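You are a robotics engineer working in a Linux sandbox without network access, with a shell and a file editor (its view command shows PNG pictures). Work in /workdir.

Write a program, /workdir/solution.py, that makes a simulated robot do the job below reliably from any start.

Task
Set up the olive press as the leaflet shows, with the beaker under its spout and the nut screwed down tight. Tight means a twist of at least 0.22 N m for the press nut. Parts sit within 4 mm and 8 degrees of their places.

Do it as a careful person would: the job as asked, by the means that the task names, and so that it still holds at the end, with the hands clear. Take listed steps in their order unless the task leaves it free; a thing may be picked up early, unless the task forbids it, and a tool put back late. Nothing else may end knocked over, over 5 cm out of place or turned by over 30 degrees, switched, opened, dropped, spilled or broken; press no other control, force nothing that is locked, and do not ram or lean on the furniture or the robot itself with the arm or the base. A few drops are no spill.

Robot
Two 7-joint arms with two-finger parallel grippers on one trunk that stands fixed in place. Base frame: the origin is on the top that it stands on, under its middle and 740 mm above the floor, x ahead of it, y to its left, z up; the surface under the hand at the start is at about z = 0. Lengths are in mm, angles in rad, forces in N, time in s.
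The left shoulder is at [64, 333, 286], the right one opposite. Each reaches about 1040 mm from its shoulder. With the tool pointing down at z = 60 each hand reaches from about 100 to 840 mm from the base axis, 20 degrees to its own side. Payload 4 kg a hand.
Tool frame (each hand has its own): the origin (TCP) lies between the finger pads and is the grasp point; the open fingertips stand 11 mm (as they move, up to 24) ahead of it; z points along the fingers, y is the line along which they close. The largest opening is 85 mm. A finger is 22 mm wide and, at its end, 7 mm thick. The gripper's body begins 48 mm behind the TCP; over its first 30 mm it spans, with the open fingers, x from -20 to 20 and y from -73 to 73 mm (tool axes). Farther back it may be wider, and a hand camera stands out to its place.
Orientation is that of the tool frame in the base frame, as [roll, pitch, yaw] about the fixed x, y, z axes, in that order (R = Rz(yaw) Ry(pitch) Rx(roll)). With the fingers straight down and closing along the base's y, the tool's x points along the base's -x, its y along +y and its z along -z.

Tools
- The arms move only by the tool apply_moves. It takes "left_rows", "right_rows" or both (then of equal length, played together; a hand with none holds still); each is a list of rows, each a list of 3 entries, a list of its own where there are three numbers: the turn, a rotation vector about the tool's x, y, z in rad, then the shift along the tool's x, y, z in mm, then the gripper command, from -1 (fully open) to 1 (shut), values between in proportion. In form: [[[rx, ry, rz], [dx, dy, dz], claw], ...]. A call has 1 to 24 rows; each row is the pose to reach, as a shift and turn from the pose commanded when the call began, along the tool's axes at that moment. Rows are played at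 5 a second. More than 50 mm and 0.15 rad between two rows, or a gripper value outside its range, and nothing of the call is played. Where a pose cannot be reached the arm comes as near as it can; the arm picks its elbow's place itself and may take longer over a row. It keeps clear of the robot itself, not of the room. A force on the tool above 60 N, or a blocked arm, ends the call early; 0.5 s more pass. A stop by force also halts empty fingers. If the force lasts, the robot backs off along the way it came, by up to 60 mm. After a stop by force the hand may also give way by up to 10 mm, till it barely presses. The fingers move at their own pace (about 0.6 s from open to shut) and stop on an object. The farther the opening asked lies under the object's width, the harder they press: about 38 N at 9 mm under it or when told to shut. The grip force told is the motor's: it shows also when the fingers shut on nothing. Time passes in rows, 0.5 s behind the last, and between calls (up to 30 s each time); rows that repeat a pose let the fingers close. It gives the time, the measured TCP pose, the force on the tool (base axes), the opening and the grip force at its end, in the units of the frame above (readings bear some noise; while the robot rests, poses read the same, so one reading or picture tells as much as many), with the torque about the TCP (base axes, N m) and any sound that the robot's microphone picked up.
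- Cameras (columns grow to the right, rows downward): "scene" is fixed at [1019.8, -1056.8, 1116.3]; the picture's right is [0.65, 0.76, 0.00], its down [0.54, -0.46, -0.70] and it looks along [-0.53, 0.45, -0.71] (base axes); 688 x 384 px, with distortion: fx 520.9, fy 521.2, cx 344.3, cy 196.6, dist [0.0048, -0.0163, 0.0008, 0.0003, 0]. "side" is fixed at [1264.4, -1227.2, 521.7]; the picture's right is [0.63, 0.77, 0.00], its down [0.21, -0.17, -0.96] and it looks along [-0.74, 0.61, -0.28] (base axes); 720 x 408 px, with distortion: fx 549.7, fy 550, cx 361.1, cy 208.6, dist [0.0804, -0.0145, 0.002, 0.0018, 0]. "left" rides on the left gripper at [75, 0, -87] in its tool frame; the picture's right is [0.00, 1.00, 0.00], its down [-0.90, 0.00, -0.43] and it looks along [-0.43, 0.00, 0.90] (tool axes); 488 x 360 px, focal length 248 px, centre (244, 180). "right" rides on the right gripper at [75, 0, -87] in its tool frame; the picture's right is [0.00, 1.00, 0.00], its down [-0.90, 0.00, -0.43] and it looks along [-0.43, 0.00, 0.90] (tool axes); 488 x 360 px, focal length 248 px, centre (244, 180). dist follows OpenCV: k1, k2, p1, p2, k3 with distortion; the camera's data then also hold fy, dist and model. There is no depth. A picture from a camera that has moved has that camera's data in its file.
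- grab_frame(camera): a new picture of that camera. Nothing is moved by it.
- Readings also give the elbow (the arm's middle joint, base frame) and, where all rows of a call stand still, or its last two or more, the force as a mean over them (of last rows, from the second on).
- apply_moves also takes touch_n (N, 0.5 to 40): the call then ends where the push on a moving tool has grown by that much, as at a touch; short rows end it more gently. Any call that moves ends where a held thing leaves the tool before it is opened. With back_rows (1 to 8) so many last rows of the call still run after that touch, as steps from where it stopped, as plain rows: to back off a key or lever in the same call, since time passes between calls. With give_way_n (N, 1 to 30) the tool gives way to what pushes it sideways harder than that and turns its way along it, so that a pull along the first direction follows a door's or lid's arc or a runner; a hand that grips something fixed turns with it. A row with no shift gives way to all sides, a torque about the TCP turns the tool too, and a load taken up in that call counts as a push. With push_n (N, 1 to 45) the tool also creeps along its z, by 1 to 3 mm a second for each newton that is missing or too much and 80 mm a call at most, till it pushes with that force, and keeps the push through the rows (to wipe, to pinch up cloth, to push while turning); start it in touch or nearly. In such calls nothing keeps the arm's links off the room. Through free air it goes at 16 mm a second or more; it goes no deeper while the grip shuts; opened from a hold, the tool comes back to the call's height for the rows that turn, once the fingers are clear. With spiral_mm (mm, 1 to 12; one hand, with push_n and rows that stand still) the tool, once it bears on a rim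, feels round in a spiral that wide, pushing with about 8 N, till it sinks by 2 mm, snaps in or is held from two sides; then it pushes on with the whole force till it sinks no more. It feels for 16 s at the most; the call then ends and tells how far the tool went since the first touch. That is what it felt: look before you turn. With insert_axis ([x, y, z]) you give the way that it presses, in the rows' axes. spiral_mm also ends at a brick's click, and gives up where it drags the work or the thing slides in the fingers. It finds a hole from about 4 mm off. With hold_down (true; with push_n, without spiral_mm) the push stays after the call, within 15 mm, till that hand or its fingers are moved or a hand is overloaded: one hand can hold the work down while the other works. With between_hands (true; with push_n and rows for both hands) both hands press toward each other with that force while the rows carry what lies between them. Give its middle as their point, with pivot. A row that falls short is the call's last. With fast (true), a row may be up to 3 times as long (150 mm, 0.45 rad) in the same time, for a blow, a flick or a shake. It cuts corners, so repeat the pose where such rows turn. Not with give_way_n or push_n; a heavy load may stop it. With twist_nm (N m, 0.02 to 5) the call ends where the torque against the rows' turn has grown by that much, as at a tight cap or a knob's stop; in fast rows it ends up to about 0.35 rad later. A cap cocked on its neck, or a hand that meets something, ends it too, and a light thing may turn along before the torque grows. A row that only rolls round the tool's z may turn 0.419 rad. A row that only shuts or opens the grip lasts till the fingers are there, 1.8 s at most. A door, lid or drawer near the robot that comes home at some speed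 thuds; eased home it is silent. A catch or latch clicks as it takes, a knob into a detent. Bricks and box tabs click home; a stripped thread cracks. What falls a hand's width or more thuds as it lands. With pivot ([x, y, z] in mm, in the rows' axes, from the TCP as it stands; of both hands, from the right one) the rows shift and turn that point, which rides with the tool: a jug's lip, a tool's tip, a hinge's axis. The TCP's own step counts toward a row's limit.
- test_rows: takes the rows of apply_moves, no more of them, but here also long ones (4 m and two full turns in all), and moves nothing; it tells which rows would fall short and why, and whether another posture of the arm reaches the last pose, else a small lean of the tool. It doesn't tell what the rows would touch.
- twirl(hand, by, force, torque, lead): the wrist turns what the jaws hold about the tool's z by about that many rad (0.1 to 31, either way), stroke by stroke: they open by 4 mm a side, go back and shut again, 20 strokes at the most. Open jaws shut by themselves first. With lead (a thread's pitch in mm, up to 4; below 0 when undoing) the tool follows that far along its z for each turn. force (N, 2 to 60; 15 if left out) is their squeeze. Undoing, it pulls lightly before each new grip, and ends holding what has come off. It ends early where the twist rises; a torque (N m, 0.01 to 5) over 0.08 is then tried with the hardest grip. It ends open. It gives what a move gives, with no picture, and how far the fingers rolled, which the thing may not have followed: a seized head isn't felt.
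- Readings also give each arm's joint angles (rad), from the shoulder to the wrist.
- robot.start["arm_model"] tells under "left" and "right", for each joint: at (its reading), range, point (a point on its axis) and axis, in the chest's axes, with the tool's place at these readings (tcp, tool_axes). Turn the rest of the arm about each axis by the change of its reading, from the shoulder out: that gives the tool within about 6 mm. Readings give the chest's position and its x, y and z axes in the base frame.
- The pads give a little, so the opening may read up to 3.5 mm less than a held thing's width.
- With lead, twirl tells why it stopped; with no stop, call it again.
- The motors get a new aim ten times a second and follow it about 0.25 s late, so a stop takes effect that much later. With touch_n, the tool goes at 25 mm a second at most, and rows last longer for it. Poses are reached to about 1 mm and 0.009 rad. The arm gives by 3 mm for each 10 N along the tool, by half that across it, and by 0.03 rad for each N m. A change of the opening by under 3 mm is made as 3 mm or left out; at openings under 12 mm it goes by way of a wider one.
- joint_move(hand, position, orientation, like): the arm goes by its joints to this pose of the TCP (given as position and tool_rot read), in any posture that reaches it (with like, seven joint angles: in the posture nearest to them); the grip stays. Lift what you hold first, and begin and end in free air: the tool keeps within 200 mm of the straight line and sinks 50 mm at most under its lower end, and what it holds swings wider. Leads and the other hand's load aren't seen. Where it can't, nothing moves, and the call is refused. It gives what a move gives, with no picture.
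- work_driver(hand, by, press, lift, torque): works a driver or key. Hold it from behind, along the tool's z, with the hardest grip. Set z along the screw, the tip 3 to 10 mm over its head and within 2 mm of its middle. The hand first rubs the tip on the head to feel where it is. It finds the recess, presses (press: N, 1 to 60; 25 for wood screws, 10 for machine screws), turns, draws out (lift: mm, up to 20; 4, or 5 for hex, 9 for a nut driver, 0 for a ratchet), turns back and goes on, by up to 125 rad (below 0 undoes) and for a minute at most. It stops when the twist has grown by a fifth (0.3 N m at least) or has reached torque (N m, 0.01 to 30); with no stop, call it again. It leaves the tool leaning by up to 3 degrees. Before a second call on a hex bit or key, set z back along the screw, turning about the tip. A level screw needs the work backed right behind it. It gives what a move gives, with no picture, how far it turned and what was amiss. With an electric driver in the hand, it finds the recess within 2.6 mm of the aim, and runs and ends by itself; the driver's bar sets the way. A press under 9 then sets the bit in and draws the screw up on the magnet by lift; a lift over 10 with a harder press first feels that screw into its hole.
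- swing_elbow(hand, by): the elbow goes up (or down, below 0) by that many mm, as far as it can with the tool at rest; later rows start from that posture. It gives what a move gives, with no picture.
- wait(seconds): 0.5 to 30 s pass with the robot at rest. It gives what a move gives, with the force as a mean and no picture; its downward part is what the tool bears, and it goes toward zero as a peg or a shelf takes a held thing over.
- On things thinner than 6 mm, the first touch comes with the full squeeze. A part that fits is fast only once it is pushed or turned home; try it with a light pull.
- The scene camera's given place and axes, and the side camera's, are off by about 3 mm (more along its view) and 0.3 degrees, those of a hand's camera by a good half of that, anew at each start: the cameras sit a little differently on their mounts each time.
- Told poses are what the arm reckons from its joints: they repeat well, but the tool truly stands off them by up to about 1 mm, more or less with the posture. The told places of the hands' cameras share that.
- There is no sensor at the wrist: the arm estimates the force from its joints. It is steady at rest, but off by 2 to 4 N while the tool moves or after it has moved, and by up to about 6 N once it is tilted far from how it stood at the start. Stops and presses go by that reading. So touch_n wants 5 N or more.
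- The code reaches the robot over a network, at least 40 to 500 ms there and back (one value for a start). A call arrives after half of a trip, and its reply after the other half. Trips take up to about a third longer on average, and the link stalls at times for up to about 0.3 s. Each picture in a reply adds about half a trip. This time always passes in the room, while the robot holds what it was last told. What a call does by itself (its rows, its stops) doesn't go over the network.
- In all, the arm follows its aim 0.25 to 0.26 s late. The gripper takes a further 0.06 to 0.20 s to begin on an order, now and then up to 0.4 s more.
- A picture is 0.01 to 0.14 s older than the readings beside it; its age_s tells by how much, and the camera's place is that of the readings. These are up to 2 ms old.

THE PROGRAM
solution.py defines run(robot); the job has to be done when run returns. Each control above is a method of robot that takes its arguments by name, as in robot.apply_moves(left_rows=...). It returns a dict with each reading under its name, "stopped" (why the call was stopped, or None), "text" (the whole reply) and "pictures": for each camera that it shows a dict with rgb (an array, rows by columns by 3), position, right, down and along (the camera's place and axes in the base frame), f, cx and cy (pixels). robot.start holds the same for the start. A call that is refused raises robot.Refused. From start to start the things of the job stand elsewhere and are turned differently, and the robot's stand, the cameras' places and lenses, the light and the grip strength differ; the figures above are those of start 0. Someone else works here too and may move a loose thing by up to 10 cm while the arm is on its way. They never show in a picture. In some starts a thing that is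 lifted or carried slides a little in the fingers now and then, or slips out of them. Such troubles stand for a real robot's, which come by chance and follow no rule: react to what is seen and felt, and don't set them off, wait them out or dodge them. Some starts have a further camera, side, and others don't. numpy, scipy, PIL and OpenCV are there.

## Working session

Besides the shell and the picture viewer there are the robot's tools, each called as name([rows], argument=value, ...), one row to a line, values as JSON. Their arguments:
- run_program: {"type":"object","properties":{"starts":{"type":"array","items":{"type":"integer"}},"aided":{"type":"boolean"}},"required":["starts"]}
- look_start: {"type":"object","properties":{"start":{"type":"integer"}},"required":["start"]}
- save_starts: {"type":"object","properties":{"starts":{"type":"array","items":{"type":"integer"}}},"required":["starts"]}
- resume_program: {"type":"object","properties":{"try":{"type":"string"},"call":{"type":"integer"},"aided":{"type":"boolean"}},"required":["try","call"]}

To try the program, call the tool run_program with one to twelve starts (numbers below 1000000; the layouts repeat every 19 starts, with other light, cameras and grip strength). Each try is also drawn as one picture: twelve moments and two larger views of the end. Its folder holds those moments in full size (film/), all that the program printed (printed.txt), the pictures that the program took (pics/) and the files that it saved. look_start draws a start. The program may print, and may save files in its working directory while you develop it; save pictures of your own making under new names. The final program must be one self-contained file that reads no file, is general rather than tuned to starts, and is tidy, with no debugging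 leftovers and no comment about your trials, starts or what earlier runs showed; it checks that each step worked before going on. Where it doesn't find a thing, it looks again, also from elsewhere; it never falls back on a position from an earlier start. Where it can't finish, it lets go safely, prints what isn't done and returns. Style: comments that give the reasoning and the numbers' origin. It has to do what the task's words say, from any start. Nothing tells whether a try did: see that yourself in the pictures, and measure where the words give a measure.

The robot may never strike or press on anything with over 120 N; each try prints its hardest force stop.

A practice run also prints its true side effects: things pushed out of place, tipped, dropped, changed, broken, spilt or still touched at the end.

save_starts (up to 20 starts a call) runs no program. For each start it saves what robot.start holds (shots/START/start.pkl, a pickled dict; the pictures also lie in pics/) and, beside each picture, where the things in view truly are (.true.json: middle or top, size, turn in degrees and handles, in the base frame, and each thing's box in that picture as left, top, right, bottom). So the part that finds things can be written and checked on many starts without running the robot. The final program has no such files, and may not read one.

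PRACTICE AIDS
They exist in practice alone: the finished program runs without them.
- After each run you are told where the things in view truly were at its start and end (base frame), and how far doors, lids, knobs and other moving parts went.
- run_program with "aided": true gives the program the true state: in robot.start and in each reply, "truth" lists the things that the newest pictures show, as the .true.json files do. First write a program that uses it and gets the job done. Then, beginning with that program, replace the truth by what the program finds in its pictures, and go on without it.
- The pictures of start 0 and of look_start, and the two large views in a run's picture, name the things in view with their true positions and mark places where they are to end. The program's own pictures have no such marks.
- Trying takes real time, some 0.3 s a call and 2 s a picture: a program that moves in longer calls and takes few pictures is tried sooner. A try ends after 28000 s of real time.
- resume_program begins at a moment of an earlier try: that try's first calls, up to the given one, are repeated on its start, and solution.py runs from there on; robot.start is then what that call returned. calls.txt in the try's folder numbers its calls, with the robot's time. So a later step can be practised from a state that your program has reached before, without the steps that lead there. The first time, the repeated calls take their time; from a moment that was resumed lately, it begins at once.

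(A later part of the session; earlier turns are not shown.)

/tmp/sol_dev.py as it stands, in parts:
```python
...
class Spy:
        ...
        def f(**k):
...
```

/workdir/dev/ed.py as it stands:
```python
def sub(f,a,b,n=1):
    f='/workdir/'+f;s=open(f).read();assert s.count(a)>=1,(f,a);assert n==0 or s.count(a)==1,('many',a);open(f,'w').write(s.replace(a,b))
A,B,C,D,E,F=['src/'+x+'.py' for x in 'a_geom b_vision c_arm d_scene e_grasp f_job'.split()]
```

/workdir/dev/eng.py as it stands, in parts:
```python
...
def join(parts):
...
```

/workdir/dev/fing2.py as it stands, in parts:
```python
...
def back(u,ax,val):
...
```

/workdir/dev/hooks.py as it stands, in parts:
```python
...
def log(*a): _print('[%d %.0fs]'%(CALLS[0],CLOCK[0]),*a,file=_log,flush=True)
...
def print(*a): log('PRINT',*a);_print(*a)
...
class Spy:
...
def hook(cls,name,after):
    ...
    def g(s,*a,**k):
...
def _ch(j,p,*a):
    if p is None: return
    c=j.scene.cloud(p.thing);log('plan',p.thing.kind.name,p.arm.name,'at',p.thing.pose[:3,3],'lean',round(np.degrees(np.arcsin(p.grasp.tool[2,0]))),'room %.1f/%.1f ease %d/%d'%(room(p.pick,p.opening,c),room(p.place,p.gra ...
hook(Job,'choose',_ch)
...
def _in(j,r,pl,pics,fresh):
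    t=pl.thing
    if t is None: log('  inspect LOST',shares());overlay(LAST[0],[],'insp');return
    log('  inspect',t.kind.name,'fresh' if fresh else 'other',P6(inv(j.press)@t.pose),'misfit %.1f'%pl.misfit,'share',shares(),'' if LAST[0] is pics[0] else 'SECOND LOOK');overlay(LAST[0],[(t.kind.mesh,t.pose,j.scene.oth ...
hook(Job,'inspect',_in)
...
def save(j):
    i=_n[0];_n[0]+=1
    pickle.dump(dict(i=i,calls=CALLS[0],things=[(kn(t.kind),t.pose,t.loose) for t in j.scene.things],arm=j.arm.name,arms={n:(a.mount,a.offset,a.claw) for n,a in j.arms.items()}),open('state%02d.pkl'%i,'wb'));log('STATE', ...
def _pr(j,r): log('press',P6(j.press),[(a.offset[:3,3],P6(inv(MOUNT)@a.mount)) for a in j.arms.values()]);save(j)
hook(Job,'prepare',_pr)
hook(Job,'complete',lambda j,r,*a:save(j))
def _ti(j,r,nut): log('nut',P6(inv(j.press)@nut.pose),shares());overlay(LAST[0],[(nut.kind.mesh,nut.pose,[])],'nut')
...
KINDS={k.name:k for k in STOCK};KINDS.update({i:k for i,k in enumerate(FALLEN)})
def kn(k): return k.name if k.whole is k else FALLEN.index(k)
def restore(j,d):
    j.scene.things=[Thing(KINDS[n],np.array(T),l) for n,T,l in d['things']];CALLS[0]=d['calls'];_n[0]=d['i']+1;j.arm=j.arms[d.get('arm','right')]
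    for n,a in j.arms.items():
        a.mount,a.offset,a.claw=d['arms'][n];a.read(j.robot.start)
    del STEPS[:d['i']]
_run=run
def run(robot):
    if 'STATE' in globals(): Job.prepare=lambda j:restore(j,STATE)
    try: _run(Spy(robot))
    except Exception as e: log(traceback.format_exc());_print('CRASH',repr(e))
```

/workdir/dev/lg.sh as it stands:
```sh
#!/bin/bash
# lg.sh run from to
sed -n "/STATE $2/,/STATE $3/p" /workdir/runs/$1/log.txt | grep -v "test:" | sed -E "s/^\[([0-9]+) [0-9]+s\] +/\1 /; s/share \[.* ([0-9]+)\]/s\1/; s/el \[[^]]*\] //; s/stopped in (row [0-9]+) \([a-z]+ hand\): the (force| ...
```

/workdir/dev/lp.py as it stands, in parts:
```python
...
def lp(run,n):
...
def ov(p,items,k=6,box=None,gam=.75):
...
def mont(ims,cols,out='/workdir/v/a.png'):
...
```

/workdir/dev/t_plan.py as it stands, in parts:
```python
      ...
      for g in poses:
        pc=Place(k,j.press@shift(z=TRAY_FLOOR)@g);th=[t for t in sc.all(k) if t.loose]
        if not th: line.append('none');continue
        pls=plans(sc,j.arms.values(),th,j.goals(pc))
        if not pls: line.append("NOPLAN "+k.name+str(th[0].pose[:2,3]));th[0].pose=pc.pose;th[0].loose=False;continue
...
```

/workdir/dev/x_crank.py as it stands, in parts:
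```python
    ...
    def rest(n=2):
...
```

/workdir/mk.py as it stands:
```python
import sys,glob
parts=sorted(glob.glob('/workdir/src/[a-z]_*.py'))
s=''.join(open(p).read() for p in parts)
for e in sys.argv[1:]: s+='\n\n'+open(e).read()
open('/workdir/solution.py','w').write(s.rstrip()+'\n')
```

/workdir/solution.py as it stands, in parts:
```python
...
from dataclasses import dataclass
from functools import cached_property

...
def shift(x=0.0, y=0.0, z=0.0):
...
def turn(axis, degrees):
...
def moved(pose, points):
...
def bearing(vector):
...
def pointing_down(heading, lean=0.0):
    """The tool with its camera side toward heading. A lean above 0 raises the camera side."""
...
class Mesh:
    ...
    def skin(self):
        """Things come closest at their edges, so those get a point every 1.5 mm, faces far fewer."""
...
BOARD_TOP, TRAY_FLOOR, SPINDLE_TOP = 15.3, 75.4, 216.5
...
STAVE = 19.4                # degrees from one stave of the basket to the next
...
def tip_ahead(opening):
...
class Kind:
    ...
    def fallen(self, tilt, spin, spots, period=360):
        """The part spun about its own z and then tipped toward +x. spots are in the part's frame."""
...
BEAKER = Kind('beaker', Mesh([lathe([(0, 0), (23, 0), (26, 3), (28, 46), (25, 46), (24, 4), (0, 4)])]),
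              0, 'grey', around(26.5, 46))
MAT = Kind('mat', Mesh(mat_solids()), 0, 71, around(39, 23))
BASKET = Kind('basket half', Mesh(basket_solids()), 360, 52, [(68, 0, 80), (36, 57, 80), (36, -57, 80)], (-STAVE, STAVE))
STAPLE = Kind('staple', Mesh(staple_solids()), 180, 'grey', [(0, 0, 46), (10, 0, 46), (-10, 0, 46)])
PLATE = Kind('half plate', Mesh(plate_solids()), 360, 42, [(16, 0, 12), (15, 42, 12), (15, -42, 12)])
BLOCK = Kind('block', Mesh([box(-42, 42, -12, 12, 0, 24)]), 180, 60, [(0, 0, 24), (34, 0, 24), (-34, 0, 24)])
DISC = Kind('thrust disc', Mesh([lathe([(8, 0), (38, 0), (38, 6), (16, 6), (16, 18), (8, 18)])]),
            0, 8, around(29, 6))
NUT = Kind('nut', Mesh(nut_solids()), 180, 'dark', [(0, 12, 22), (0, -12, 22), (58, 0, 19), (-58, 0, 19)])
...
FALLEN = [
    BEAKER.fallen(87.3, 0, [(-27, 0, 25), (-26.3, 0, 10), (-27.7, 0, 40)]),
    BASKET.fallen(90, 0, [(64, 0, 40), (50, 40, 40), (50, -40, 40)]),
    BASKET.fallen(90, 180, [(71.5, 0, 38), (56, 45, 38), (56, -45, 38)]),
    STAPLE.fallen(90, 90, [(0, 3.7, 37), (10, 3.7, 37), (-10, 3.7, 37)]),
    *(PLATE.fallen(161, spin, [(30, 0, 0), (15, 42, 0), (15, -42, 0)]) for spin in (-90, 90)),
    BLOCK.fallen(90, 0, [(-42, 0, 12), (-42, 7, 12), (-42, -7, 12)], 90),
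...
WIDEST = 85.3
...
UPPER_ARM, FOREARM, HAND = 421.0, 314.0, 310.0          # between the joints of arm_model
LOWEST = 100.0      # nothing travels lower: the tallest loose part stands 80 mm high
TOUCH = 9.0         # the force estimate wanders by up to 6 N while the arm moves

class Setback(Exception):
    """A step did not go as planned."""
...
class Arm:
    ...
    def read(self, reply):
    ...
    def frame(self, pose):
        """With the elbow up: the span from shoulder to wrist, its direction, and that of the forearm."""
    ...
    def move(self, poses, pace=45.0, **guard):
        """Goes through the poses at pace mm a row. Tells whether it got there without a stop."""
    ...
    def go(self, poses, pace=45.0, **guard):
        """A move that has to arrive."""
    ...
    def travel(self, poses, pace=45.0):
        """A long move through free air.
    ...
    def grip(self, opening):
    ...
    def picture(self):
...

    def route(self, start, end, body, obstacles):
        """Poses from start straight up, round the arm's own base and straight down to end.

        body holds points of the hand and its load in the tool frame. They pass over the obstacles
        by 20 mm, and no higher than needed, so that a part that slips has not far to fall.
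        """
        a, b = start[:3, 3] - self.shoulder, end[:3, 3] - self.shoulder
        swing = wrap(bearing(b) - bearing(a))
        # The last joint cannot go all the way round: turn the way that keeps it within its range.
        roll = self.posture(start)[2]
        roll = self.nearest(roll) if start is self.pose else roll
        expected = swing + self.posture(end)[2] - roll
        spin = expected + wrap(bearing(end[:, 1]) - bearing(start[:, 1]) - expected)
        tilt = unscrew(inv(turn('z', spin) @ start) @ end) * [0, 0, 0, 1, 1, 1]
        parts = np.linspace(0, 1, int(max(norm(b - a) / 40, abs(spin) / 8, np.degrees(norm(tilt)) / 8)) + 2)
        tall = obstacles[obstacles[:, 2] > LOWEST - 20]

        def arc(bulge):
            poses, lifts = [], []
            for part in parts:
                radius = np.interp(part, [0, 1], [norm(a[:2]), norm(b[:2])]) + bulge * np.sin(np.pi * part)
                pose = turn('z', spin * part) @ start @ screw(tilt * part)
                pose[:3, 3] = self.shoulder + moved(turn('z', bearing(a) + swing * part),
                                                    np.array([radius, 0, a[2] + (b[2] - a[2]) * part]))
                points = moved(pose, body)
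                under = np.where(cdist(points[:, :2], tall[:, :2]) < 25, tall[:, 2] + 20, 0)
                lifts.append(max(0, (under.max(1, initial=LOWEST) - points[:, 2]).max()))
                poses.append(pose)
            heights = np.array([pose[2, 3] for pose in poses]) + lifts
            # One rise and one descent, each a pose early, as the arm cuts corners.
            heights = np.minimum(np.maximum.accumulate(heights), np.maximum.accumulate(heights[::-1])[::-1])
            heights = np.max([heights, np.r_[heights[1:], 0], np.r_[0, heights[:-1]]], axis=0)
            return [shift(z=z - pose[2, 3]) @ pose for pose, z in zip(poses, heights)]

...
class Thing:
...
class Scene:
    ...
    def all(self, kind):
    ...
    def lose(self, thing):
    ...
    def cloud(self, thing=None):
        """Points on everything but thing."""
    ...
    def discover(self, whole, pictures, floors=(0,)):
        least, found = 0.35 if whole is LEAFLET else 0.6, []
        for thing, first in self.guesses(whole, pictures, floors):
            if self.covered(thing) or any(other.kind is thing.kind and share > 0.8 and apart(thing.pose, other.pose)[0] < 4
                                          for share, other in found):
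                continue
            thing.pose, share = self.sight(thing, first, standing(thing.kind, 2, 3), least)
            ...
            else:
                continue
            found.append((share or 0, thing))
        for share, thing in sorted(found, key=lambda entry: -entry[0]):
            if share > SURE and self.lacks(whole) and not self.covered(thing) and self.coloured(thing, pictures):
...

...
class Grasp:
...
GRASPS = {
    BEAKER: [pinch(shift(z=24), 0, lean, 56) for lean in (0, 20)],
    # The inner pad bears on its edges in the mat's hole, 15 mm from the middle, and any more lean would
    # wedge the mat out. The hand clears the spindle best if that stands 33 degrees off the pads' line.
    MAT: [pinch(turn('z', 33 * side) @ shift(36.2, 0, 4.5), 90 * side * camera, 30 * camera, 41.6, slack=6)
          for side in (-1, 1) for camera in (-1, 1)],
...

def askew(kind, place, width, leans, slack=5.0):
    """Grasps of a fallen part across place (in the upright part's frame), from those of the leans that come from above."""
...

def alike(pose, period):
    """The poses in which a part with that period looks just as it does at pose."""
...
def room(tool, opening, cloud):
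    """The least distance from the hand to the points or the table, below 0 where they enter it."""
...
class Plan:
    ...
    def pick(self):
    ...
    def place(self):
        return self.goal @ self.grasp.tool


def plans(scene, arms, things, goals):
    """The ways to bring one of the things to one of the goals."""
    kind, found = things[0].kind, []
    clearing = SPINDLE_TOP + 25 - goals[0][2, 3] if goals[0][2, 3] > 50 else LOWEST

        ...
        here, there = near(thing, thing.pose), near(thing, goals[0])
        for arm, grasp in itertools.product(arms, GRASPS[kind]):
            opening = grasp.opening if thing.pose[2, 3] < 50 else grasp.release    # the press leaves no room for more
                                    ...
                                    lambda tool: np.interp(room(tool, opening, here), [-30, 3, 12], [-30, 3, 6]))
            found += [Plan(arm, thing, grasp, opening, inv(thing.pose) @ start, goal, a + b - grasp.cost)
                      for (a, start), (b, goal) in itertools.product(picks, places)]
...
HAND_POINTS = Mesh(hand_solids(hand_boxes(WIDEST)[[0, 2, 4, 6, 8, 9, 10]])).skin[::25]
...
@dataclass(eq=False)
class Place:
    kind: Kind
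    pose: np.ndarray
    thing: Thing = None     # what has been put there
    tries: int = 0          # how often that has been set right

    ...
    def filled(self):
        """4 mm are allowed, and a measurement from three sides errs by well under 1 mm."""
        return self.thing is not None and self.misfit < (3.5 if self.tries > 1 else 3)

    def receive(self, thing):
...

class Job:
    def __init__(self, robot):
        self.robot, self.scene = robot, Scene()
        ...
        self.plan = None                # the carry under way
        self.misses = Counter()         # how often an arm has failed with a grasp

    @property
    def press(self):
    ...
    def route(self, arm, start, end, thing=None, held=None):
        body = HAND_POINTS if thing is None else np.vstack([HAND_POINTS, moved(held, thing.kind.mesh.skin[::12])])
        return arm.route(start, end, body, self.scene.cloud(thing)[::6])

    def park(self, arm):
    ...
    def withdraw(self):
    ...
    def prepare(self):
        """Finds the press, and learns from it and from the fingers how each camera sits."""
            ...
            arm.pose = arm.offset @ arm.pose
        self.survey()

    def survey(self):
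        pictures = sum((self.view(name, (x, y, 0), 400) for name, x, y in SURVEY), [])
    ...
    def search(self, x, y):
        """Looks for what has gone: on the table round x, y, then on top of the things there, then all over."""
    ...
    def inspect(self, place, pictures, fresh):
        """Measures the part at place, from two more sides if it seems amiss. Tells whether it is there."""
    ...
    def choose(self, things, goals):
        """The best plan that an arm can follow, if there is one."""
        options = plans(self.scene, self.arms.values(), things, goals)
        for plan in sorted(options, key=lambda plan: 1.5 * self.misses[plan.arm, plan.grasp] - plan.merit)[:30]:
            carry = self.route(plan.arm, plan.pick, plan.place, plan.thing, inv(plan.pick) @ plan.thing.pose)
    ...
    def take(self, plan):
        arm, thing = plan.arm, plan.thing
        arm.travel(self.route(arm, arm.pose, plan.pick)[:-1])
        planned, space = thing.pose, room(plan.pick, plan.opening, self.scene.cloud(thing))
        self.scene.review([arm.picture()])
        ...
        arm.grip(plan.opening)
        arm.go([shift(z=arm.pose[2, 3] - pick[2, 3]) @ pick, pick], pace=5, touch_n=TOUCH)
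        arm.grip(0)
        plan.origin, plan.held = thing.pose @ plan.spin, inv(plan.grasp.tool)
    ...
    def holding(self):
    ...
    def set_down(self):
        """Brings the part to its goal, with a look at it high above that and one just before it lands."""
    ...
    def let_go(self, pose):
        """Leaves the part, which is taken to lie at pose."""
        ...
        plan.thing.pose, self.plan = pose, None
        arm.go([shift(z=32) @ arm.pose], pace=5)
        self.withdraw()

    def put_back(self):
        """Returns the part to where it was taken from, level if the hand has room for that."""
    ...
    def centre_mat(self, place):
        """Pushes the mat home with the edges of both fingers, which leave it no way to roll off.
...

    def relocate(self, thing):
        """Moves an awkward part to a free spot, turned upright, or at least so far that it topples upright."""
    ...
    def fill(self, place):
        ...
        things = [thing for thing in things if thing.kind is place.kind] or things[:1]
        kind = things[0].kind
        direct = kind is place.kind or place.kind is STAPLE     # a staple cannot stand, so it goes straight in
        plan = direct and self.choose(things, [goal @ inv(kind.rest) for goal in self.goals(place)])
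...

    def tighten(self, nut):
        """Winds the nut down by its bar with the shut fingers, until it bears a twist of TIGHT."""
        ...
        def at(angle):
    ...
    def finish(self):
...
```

```bash
cd /workdir && export OMP_NUM_THREADS=1; export PYTHONPATH=$PYTHONPATH:dev; python3 mk.py; dev/lg.sh 025_start70 "3$" "4$" 170 | sed -n '/DROP/,$p' | grep -v inspect | head -14;  dev/lg.sh 025_start71 "3$" "4$" 170 | sed -n '/TRUTH/,$p' | grep -v inspect| head -14; dev/lg.sh 025_start65 "1$" "4$" 170; ls runs/025_start70/o4*rev* runs/025_start71/o3*rev* runs/025_start72/p85*; cat > dev/t_x.py <<'E'
from lp import *
def last(r,n): return max(int(f[-7:-4]) for f in glob.glob(f'runs/{r}/p[0-9][0-9][0-9].pkl') if int(f[-7:-4])<=n)
ims=[]
for r,n,k,xy in (('025_start70',368,1,(210,-116,1)),('025_start71',340,2,(199,-89,0)),('025_start72',857,4,(443,-118,-19))):
    ims.append(ov(lp(r,last(r,n)),[],k=2)[:560,130:830])
for r,n in (('025_start70',436),('025_start71',420),('025_start64',305)):
    ims.append(ov(lp(r,last(r,n)),[],k=2)[:560,130:830])
mont(ims,3)
E
python3 dev/t_x.py
```

```text
354 DROP basket half at [247.9 -111.5 127.2] 3 of 8 w 0.0
354 PRINT Setback: forced drop.
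358 TRUTH odd ('basket half', [179.0, -91.0, 35.0], 52.0, 90, [0.0, 69.0])
368 review 2 {'new': [(1, [210.0, -116.0, 1.0])]}
369 plan basket half left at [242.5 -553.2 1.1] lean 45 room 8.8/8.4 ease 12/14
381 held [-1.3 1.2 0.5 3.4 0.3 -1.9] s91 w 10.9
386 held [-1.4 1.2 0.7 3.5 0.2 -1.7] s89 w 10.9
390 held [-1.3 1. 0.9 3.5 0.1 -1.7] s90 w 10.9
403 plan basket half right at [210.4 -116.2 0.7] lean -33 room 20.0/20.0 ease 33/25
418 held [0. -0. -0. -0. 0. -0.] s83 w 0.0
418 PRINT Setback: the basket half is not in the fingers.
422 TRUTH odd ('basket half', [177.0, -94.0, 35.0], 51.0, 90, [0.0, 69.0])
448 review 2 {'new': [(1, [207.0, -120.0, 1.0])]}
449 plan basket half right at [207.3 -120.1 0.9] lean -33 room 20.0/20.0 ease 33/25
329 TRUTH odd ('basket half', [225.0, -96.0, 35.0], 77.0, 90, [0.0, 69.0])
340 review 2 {'new': [(2, [199.0, -89.0, -0.0])], 'moved': [('block', 3.7)], 'lacks': ['leaflet']}
341 plan basket half left at [223.4 -527.3 0.9] lean 45 room 11.1/9.1 ease 10/32
346 review 1 {'gone': [('nut', [-36.0, -546.0])], 'lacks': ['leaflet', 'nut']}
352 held [-1.7 1.2 1.8 3.8 0.2 -2.1] s83 w 10.9
356 held [-6.1 0.6 4.4 1.6 1.6 0.3] s82 w 9.6
360 held [-6.1 0.6 4.3 1.7 1.5 0.3] s85 w 9.6
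373 plan basket half right at [198.5 -89.4 -0. ] lean -33 room 8.2/20.0 ease 40/19
380 review 1 {'moved': [('block', 3.7)], 'lacks': ['leaflet', 'nut']}
382 r 20 t9 [279.5 -53.8 77.3] F [0.3 0.7 1.2] w 16.8 0.0 STOP row 15 force
382 PRINT Setback: the right arm did not arrive (STOP row 15 force
386 TRUTH odd ('basket half', [224.0, -97.0, 35.0], 77.0, 90, [0.0, 69.0])
398 review 2 {'new': [('nut', [167.0, 120.0, 0.0])], 'moved': [('basket half', 3.2)], 'lacks': ['leaflet']}
399 plan basket half right at [195.7 -90.7 0.4] lean -33 room 4.9/20.0 ease 40/20
152 STATE 1
153 plan mat right at [434.2 -734.9 -0.2] lean -30 room 18.1/3.4 ease 38/37
164 held [-0. 0. -0. 0. 0. -0.] s96 w 0.0
164 PRINT Setback: the mat is not in the fingers.
165 r 4 [428.2 -700.8 63.2] F [0. -0.5 2. ] w 0.0 29.9 STOP row 1 held
165 STATE 2
165 PRINT Stopped: the right arm did not arrive (STOP row 1 held
runs/025_start70/o412_rev.jpg
runs/025_start70/o453_rev.jpg
runs/025_start70/o494_rev.jpg
runs/025_start71/o318_rev.jpg
runs/025_start71/o346_rev.jpg
runs/025_start71/o380_rev.jpg
runs/025_start72/p852.pkl
runs/025_start72/p857.pkl
```

View /workdir/v/a.png

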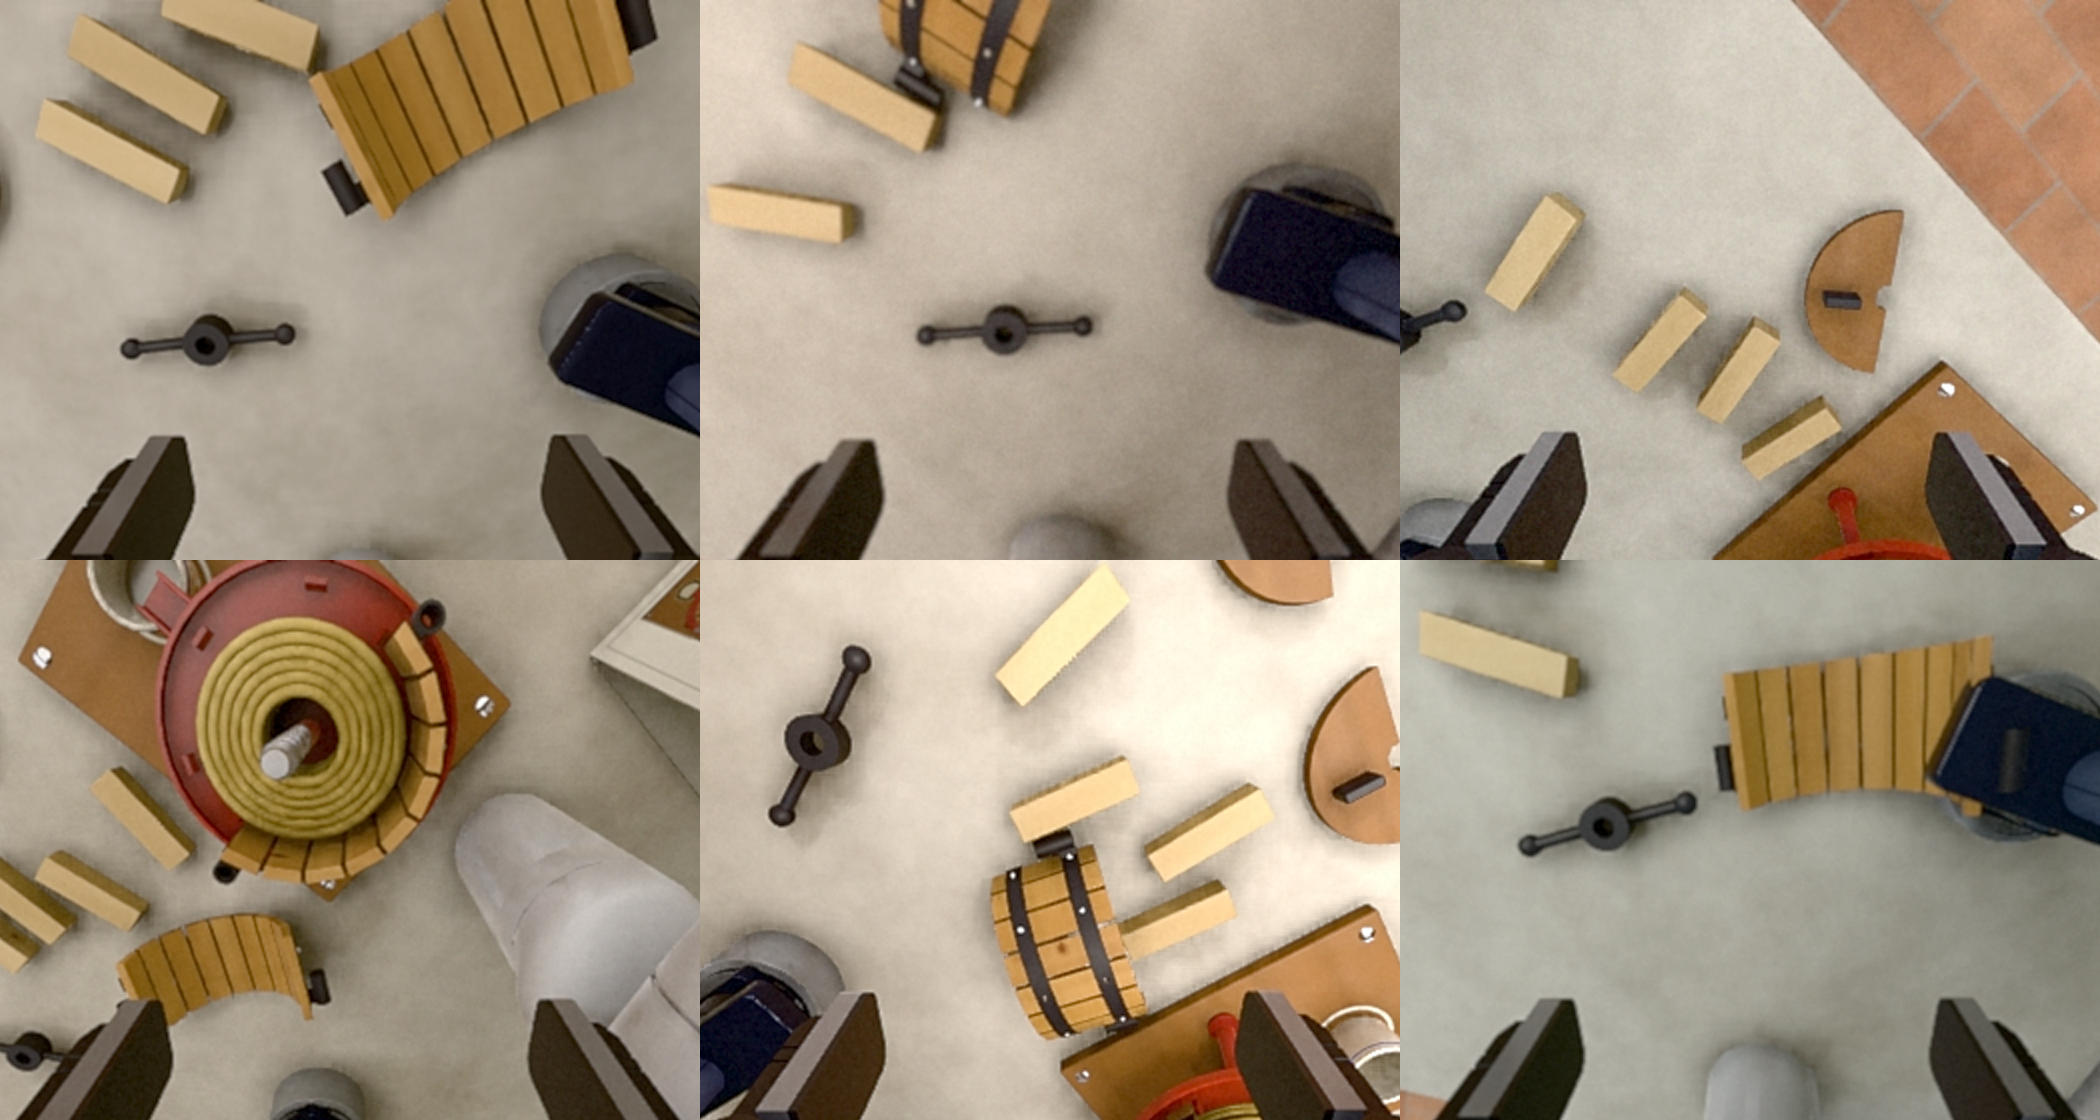

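```bash
cd /workdir && export OMP_NUM_THREADS=1; export PYTHONPATH=$PYTHONPATH:dev; python3 - <<'E'
from ed import *
def cut(f,a,b,new):
    f='/workdir/'+f;s=open(f).read();i=s.index(a);j=s.index(b,i) if b else len(s);open(f,'w').write(s[:i]+new+s[j:])
sub(A,"from functools import cached_property","from functools import cache, cached_property")
sub(A,"[(30, 0, 0), (15, 42, 0), (15, -42, 0)]","[(30, 0, 0), (43, 0, 0), (15, 42, 0), (15, -42, 0)]")
# ---- route
sub(C,"LOWEST = 100.0      # nothing travels lower: the tallest loose part stands 80 mm high\n",
"LOWEST = 100.0      # an empty hand travels no lower: the tallest loose part stands 80 mm high\n")
sub(C,'''    def route(self, start, end, body, obstacles):
        """Poses from start straight up, round the arm's own base and straight down to end.

        body holds points of the hand and its load in the tool frame. They pass over the obstacles
        by 20 mm, and no higher than needed, so that a part that slips has not far to fall.
        """''','''    def route(self, start, end, body, obstacles, lowest):
        """Poses from start straight up, round the arm's own base and straight down to end.

        body holds points of the hand and its load in the tool frame. They keep above lowest and pass
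        over the obstacles by 20 mm, but go no higher than needed.
        """''')
sub(C,"obstacles[obstacles[:, 2] > LOWEST - 20]","obstacles[obstacles[:, 2] > lowest - 20]")
sub(C,"under.max(1, initial=LOWEST)","under.max(1, initial=lowest)")
# ---- scene
sub(D,"            found.append((share or 0, thing))\n",'''            if share and moved(thing.pose, thing.kind.mesh.points)[:, 2].min() > -5:
                found.append((share, thing))
''')
# ---- grasps
cut(E,"def askew(","def alike(",'''def pinches(kind):
    """Where a fallen part can be held: a frame in the upright part's, with y across the pads, and the width.

    Where it can be, it is pinched along the line about which it has to be turned back.
    """
    lying, on_edge = turn('z', bearing(kind.rest[1]) - 90), turn('x', 90)
    if kind.whole is BASKET:    # an end stave with its lug, a stave near that by the rim, or from rim to foot
        return [(turn('z', side * STAVE * stave + 90) @ shift(3 * side, -radius, z), width) for side in (-1, 1)
                for stave, radius, z, width in ((4, 77.2, 56, 26.4), (3, 67.7, 68, 7.5))] + [(shift(62, 0, 40) @ on_edge, 80)]
    if kind.whole is NUT and abs(kind.rest[2, 2]) < 0.5:
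        return [(shift(0, 3, 11) @ on_edge, 22)]
    place, width = {BEAKER: (shift(z=24), 55), STAPLE: (shift(0, 12.5, 38), 34), PLATE: (shift(31.4, 0, 6), 59),
                    BLOCK: (shift(-25, 0, 12), 24), DISC: (shift(z=2), 76), NUT: (shift(z=6), 34)}[kind.whole]
    return [(place @ lying, width)]


@cache
def grasps(kind):
    """For a fallen part: each of its pinches from all sides that are open to the hand."""
    if kind in GRASPS:
        return GRASPS[kind]
    found = []
    for (place, width), heading, lean in itertools.product(pinches(kind), (0, 180), range(0, 360, 15)):
        tool = kind.rest @ place @ pointing_down(heading, lean) @ shift(z=11 - tip_ahead(width))
        grasp = Grasp(tool, width, min(5, (WIDEST - width) / 2), 1 + tool[2, 2])
        if tool[2, 2] < -0.3 and room(tool, grasp.opening, kind.mesh.skin) > 1:
            found.append(grasp)
    return found


''')
sub(E,"    kind, found = things[0].kind, []\n","    kind = things[0].kind\n")
sub(E,"itertools.product(arms, GRASPS[kind])","itertools.product(arms, grasps(kind))")
cut(E,"            found += [Plan(",None,'''            for (a, start), (b, goal) in itertools.product(picks, places):
                yield Plan(arm, thing, grasp, opening, inv(thing.pose) @ start, goal, a + b - grasp.cost)
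''')
sub(E,'''        return self.goal @ self.grasp.tool
''','''        return self.goal @ self.grasp.tool

    def clear(self, tool):
        """From where the hand comes to tool: from above, or along its fingers if the part has fallen over."""
        return shift(z=32) @ tool if self.thing.kind in GRASPS else tool @ shift(z=-45)
''')
# ---- job
sub(F,'''        body = HAND_POINTS if thing is None else np.vstack([HAND_POINTS, moved(held, thing.kind.mesh.skin[::12])])
        return arm.route(start, end, body, self.scene.cloud(thing)[::6])
''','''        """A part is carried low, so that it has not far to fall if it slips."""
        if thing is None:
            return arm.route(start, end, HAND_POINTS, self.scene.cloud()[::6], LOWEST)
        body = np.vstack([HAND_POINTS, moved(held, thing.kind.mesh.skin[::12])])
        return arm.route(start, end, body, self.scene.cloud(thing)[::6], 25)
''')
sub(F,'''class Place:
    kind: Kind
''','''class Place:
    step: int
    kind: Kind
''')
sub(F,"    tries: int = 0          # how often that has been set right","    tries: int = 0")
sub(F,"(3.5 if self.tries > 1 else 3)","(3.5 if self.tries > 2 else 3)")
sub(F,"        self.misses = Counter()         # how often an arm has failed with a grasp\n","        self.misses = Counter()         # how often an arm has failed with a grasp\n        self.places = []\n")
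sub(F,"        self.survey()\n\n    def survey(self):","""        self.places = [Place(step, kind, press.pose @ shift(z=TRAY_FLOOR) @ pose)
                       for step, (_, kind, poses) in enumerate(STEPS) for pose in poses]
        self.survey()

    def survey(self):""")
sub(F,"        options = plans(self.scene, self.arms.values(), things, goals)\n","        options = plans(self.scene, self.arms.values(), things, goals) if goals else []\n")
sub(F,"        arm.travel(self.route(arm, arm.pose, plan.pick)[:-1])\n","        arm.travel(self.route(arm, arm.pose, plan.clear(plan.pick))[:-1])\n")
sub(F,"        arm.go([shift(z=arm.pose[2, 3] - pick[2, 3]) @ pick, pick], pace=5, touch_n=TOUCH)\n",
"        ready = plan.clear(pick)\n        arm.go([shift(z=arm.pose[2, 3] - ready[2, 3]) @ ready, ready, pick], pace=5, touch_n=TOUCH)\n")
sub(F,"        arm.go([shift(z=32) @ arm.pose], pace=5)\n","        arm.go([plan.clear(arm.pose)], pace=5)\n")
cut(F,"    def relocate(self","    def tighten(",'''    def free_spot(self, thing):
        """Poses all round on a bare spot of the table, toward the press, as there either arm can get at it."""
        spots = np.mgrid[240:420:20, -720:240:20].reshape(2, -1).T
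        space = cdist(spots, self.scene.cloud(thing)[::6, :2]).min(1)
        halfway = (thing.pose + self.press)[:2, 3] / 2
        wanted = norm(np.ptp(thing.kind.mesh.points, axis=0)) / 2 + 50
        return alike(shift(*spots[np.argmax(np.minimum(space, wanted) - norm(spots - halfway, axis=1) / 12)]), 30)

    def relocate(self, thing, goals):
        """Makes a part ready for the goals: stands it up, or else moves it to where the hand can get at it."""
        kind, spot = thing.kind, self.free_spot(thing)

        def turned(angle):
            pose = turn('y', -angle) @ shift(*-kind.mesh.points.mean(0))
            pose = shift(z=-moved(pose, kind.mesh.points)[:, 2].min()) @ pose
            return [goal @ pose for goal in spot]

        # Turned back by well over a half of the way, it topples upright by itself.
        tipped = np.degrees(np.arccos(kind.rest[2, 2]))
        aims = [goals] if goals else [turned(angle) for angle in np.arange(tipped, 0.58 * tipped, -15)]
        plan = None if goals else next(filter(None, (self.choose([thing], aim) for aim in aims)), None)
        plan = plan or self.choose([thing], [
            pose for pose in turned(0)
            if any(any(plans(self.scene, self.arms.values(), [Thing(kind, pose)], aim)) for aim in aims)])
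        if not plan:
            raise Setback(f'no arm can move the {kind.name}')
        self.take(plan)
        self.set_down()
        self.let_go(plan.goal)
        self.scene.lose(thing)
        self.search(*spot[0][:2, 3])

    def fill(self, place):
        """Brings a part to the place, or sets right the one that lies there."""
        if place.thing and place.kind is MAT and self.centre_mat(place):
            return
        things = [place.thing] if place.thing else [thing for thing in self.scene.all(place.kind) if thing.loose]
        if not things:
            raise Setback(f'no {place.kind.name} is in sight')
        # One that lies on something else may be in the way, so it goes first; one that has fallen over goes last.
        highest = max(thing.pose[2, 3] for thing in things)
        things = [thing for thing in things if thing.pose[2, 3] > highest - 4]
        things = [thing for thing in things if thing.kind is place.kind] or things[:1]
        kind = things[0].kind
        direct = kind is place.kind or place.kind is STAPLE     # a staple cannot stand, so it goes straight in
        goals = [goal @ inv(kind.rest) for goal in self.goals(place) if direct]
        plan = self.choose(things, goals)
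        if not plan:
            self.relocate(things[0], goals)
            return
        self.take(plan)
        self.set_down()
        place.receive(plan.thing)
        pose = plan.goal @ kind.rest
        if place.kind is NUT and self.holding():    # a part of a turn under a light push starts it on the thread
            self.arm.move([self.arm.pose @ turn('z', angle) for angle in (75, 150)], push_n=6)
            pose = shift(*pose[:3, 3]) @ turn('z', bearing((self.arm.pose @ plan.held)[:, 0]))
        self.let_go(pose)

    def free_hand(self, place=None):
        """Leaves the hand open and above the parts, whatever it was at. Tells whether a part has fallen."""
        plan = self.plan
        fell = plan is not None and plan.held is not None and not self.holding()
        if self.holding():
            self.misses[plan.arm, plan.grasp] += 1
            self.put_back()
        elif fell:
            self.misses[plan.arm, plan.grasp] += 0.3    # it may have been chance
            self.arm.grip(plan.grasp.release)           # in case it still hangs on a finger
            last = self.arm.pose @ plan.held @ plan.thing.kind.rest
            if place and norm((last - place.pose)[:2, 3]) < 20:     # it may well have dropped into its place
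                place.receive(plan.thing)
                plan.thing.pose = shift(*last[:2, 3], place.pose[2, 3]) @ turn('z', bearing(last[:, 0]))
            else:
                self.scene.lose(plan.thing)
        elif plan:
            self.misses[plan.arm, plan.grasp] += 1
            self.arm.move([plan.clear(self.arm.pose)], pace=5)
        self.plan = None
        self.withdraw()
        return fell

    def take_stock(self, place, amiss):
        """Sees what has come of a try at the place, and looks for whatever has gone astray."""
        fell = amiss and self.free_hand(place)
        for other in self.places:
            if other.thing not in self.scene.things:
                other.thing = None
        pictures = [self.arm.picture()]
        top = max((other.step for other in self.places if other.thing), default=0)
        for other in self.places:
            # A part that falls may knock the beaker or what lies uppermost in the press.
            if other.thing and (other.step == place.step or fell and other.step in (0, top)):
                amiss |= not self.inspect(other, pictures, other is place or fell)
        if amiss:
            self.search(*pictures[0].tool[:2, 3])

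    def assemble(self):
        """Works at the first place that is not seen to be filled, until there is none."""
        while place := next((place for place in self.places if not place.filled), None):
            if place.tries == 12:
                raise Setback(f'the {place.kind.name} could not be brought to its place')
            place.tries += 1
            amiss = not attempt(self.fill, place)
            if not (attempt(self.take_stock, place, amiss) or attempt(self.take_stock, place, True)):
                raise Setback('the hand cannot get clear')

''')
sub(F,'''class Job:
''','''def attempt(action, *arguments):
    """Tells whether the action went through."""
    try:
        action(*arguments)
    except Setback as setback:
        print(f'Setback: {setback}.')
        return False
    return True


class Job:
''')
cut(F,"def run(robot):",None,'''def run(robot):
    job = Job(robot)
    try:
        job.prepare()
        job.assemble()
        job.inspect(job.places[0], [], True)    # the beaker has stood beside all that work
        job.assemble()
        job.tighten(*job.scene.all(NUT))
        print('The press is set up and its nut is tight.')
    except (Setback, robot.Refused) as setback:
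        undone = [name for step, (name, _, poses) in enumerate(STEPS)
                  if sum(place.step == step and place.filled for place in job.places) < len(poses)]
        print(f'Stopped: {setback}. Not done: {", ".join(undone + ["tightening"])}.')
    try:
        job.finish()
    except (Setback, robot.Refused) as setback:
        print(f'The arms are not parked: {setback}.')
''')
H='dev/hooks.py'
sub(H,"things=[(kn(t.kind),t.pose,t.loose) for t in j.scene.things],","things=[(kn(t.kind),t.pose,t.loose) for t in j.scene.things],dropped=[k.name for k in j.scene.dropped],places=[j.scene.things.index(p.thing) if p.thing in j.scene.things else None for p in j.places],")
sub(H,"hook(Job,'complete',lambda j,r,*a:save(j))","hook(Job,'take_stock',lambda j,r,*a:save(j))")
sub(H,"    del STEPS[:d['i']]\n","    j.scene.dropped={KINDS[n] for n in d['dropped']};j.places=[Place(step,kind,j.press@shift(z=TRAY_FLOOR)@pose) for step,(_,kind,poses) in enumerate(STEPS) for pose in poses]\n    for p,i in zip(j.places,d['places']): p.thing=None if i is None else j.scene.things[i]\n")
sub(H,"log('plan',p.thing.kind.name,","log('plan',p.thing.kind.name,'' if p.thing.kind in GRASPS else 'FALLEN%d w%d tilt%d'%(kn(p.thing.kind),p.grasp.width,np.degrees(np.arccos(np.clip((p.goal@p.thing.kind.rest)[2,2],-1,1)))),'' if p.goal[2,3]>50 else 'to %s'%p.goal[:2,3].round(),")
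sub(H,"'' if LAST[0] is pics[0] else","'' if pics and LAST[0] is pics[0] else")
sub('dev/t_plan.py',"pc=Place(k,","pc=Place(0,k,")
sub('dev/t_plan.py',"pls=plans(sc,j.arms.values(),th,j.goals(pc))","pls=list(plans(sc,j.arms.values(),th,j.goals(pc)))")
E
python3 mk.py; cat > dev/t_fs.py <<'E'
from t_plan import *
import solution,collections
for k in FALLEN: print(k.name,len(grasps(k)),dict(collections.Counter(g.width for g in grasps(k))),sorted({round(np.degrees(np.arccos(-g.tool[2,2]))) for g in grasps(k)}))
E
python3 dev/t_fs.py
```

```text
beaker 17 {55: 17} [3, 12, 18, 27, 33, 42, 48, 57, 63, 72]
basket half 38 {26.4: 36, 80: 2} [0, 12, 19, 32, 46, 61]
basket half 20 {7.5: 2, 80: 18} [0, 15, 30, 45, 60, 65]
staple 16 {34: 16} [0, 15, 30, 45, 60]
half plate 15 {59: 15} [4, 11, 19, 26, 34, 41, 49, 64]
half plate 15 {59: 15} [4, 11, 19, 26, 34, 41, 49, 64]
block 18 {24: 18} [0, 15, 30, 45, 60]
thrust disc 16 {76: 16} [0, 15, 30, 45, 60]
nut 16 {34: 16} [0, 15, 30, 45, 60]
nut 16 {22: 16} [6, 9, 21, 24, 36, 39, 51, 54, 69]
nut 16 {22: 16} [6, 9, 21, 24, 36, 39, 51, 54, 69]
```

```bash
cd /workdir && wc -l src/*.py solution.py && cat src/d_scene.py
```

```text
   327 src/a_geom.py
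   242 src/b_vision.py
   181 src/c_arm.py
   136 src/d_scene.py
   142 src/e_grasp.py
   500 src/f_job.py
  1528 solution.py
  3056 total
# ------------------------------------------------------------------------------------------ scene

# In the order in which they are sought: a large thing, once known, explains away what looks like
# a small one on it.
STOCK = {PRESS: 1, LEAFLET: 1, BASKET: 2, MAT: 2, REST: 1, STAPLE: 2, PLATE: 2, DISC: 1, BLOCK: 4, NUT: 1, BEAKER: 1}
# The arms' columns, and the trunk's pole with its clamp.
STAND = Mesh([tube(0, 48, 0, 330, 16, shift(62, y)) for y in (-331, 331)]
             + [tube(0, 62, 0, 130, 16), tube(0, 40, 130, 330, 16)])
FROM_ABOVE = turn('x', 180) @ shift(z=-1e5)
SURE = 0.6          # of a part's edges so many are met where it truly lies, mostly about 0.9


@dataclass(eq=False)
class Thing:
    kind: Kind
    pose: np.ndarray
    loose: bool = True      # it lies about on the table, where someone may move it

    @property
    def middle(self):
        return moved(self.pose, (self.kind.mesh.points.min(0) + self.kind.mesh.points.max(0)) / 2)


def standing(kind, mm, degrees):
    """The spread for a thing that stands flat on a known floor."""
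    return mm, mm, 0.3, 0.1, 0.1, degrees if kind.period else 0.01


class Scene:
    """What is known to be where."""

    def __init__(self):
        self.things = []
        self.dropped = set()    # the kinds of which one may lie any way up

    def all(self, kind):
        return [thing for thing in self.things if thing.kind.whole is kind]

    def lose(self, thing):
        self.things.remove(thing)
        self.dropped.add(thing.kind.whole)

    def lacks(self, kind):
        return len(self.all(kind)) < STOCK[kind]

    def others(self, thing=None):
        return [(STAND, np.eye(4))] + [(other.kind.mesh, other.pose) for other in self.things if other is not thing]

    def cloud(self, thing=None):
        """Points on everything but thing."""
        return np.vstack([moved(pose, mesh.skin) for mesh, pose in self.others(thing)])

    def shown(self, thing, points, picture):
        """Which of these points of thing are in the picture and behind nothing else."""
        eye = inv(picture.eye)
        screens = np.vstack([picture.hand] + [mesh.front(eye @ pose) for mesh, pose in self.others(thing)])
        return picture.shows(moved(eye @ thing.pose, points), screens)

    def showing(self, thing, pictures, least):
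        """The pictures that should show at least that part of thing, and a loose one not at a flat angle."""
        rays = [picture.eye[:3, 3] - thing.pose[:3, 3] for picture in pictures]
        return [picture for picture, ray in zip(pictures, rays) if (ray[2] > 0.65 * norm(ray) or not thing.loose)
                and self.shown(thing, thing.kind.mesh.plan[0], picture).mean() >= least]

    def sight(self, thing, pictures, spread, least=0.6, fitter=match):
        """Fits thing. Returns its pose and the share of its edges met, which is None if no picture shows it."""
        pictures = self.showing(thing, pictures, least)
        if not pictures:
            return thing.pose, None
        starts = [thing.pose] + [thing.pose @ turn('z', angle) for angle in thing.kind.doubles if thing.loose]
        return max((fitter(thing.kind.mesh, start, pictures, spread, self.others(thing)) for start in starts),
                   key=lambda result: result[1])

    def coloured(self, thing, pictures):
        """Whether it has its colour wherever that shows."""
        spots = np.array(thing.kind.spots, float)
        hues = np.concatenate([picture.likeness(thing.kind.colour)[picture.pixels(moved(thing.pose, spots), np.zeros((1, 3)))]
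                               [self.shown(thing, spots + [0, 0, 0.5], picture), 0] for picture in pictures])
        return len(hues) == 0 or hues.mean() > 0.5

    def covered(self, thing):
        """Whether something else is known to stand in its place."""
        foot = moved(thing.pose, np.array(thing.kind.spots) * [1, 1, 0] + [0, 0, 4])
        return hidden(moved(FROM_ABOVE, foot), np.vstack([mesh.front(FROM_ABOVE @ pose) for mesh, pose in self.others(thing)])).any()

    def guesses(self, whole, pictures, floors):
        """Things of that kind as they may lie, each with the pictures in which to check that."""
        for kind in [whole] + [kind for kind in FALLEN if kind.whole is whole and whole in self.dropped]:
            if kind is STAPLE:      # upright ones are too small to be found alone: they stand in the sockets of their rest
                for rest, y in itertools.product(self.all(REST), (-28, 28)):
                    yield Thing(kind, rest.pose @ shift(0, y, 40 - STAPLE_DEPTH)), pictures
                continue
            for picture, floor in itertools.product(pictures, floors):
                for pose in picture.guesses(kind, floor, STOCK[whole] + 2):
                    yield Thing(kind, pose, loose=kind not in (PRESS, LEAFLET)), [picture]

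    def discover(self, whole, pictures, floors=(0,)):
        least, found = 0.35 if whole is LEAFLET else 0.6, []
        for thing, first in self.guesses(whole, pictures, floors):
            if self.covered(thing) or any(other.kind is thing.kind and share > 0.8 and apart(thing.pose, other.pose)[0] < 4
                                          for share, other in found):
                continue
            thing.pose, share = self.sight(thing, first, standing(thing.kind, 2, 3), least)
            if not share or share < 0.45 or not self.coloured(thing, first):
                continue
            spread = standing(thing.kind, 1, 1)
            if whole in self.dropped and len(self.showing(thing, pictures, least)) > 1:     # it may lean on something
                thing.pose, share = self.sight(thing, pictures, [spread, (3, 3, 6, 6, 6, 3)], least, track)
            elif floors == (0,):    # one picture cannot tell the height
                thing.pose, share = self.sight(thing, pictures, spread, least)
            else:
                continue
            if share and moved(thing.pose, thing.kind.mesh.points)[:, 2].min() > -5:
                found.append((share, thing))
        for share, thing in sorted(found, key=lambda entry: -entry[0]):
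            if share > SURE and self.lacks(whole) and not self.covered(thing) and self.coloured(thing, pictures):
                self.things.append(thing)

    def floors(self):
        """The heights at which a dropped part may lie: on or against a loose part, the board or the press."""
        tops = [moved(thing.pose, np.array(thing.kind.spots[0]))[2] for thing in self.things if not thing.loose]
        return sorted({12, 24} | {12 * round(top / 12) for top in tops})

    def review(self, pictures):
        """Follows the loose things, forgets those that are gone and seeks all that are lacking."""
        for thing in [thing for thing in self.things if thing.loose]:
            pose, share = self.sight(thing, pictures, standing(thing.kind, 1.5, 2))
            if share is not None:
                thing.pose = pose
                if share < SURE - 0.1:
                    self.things.remove(thing)
        for kind in STOCK:
            if self.lacks(kind):
                self.discover(kind, pictures)
```

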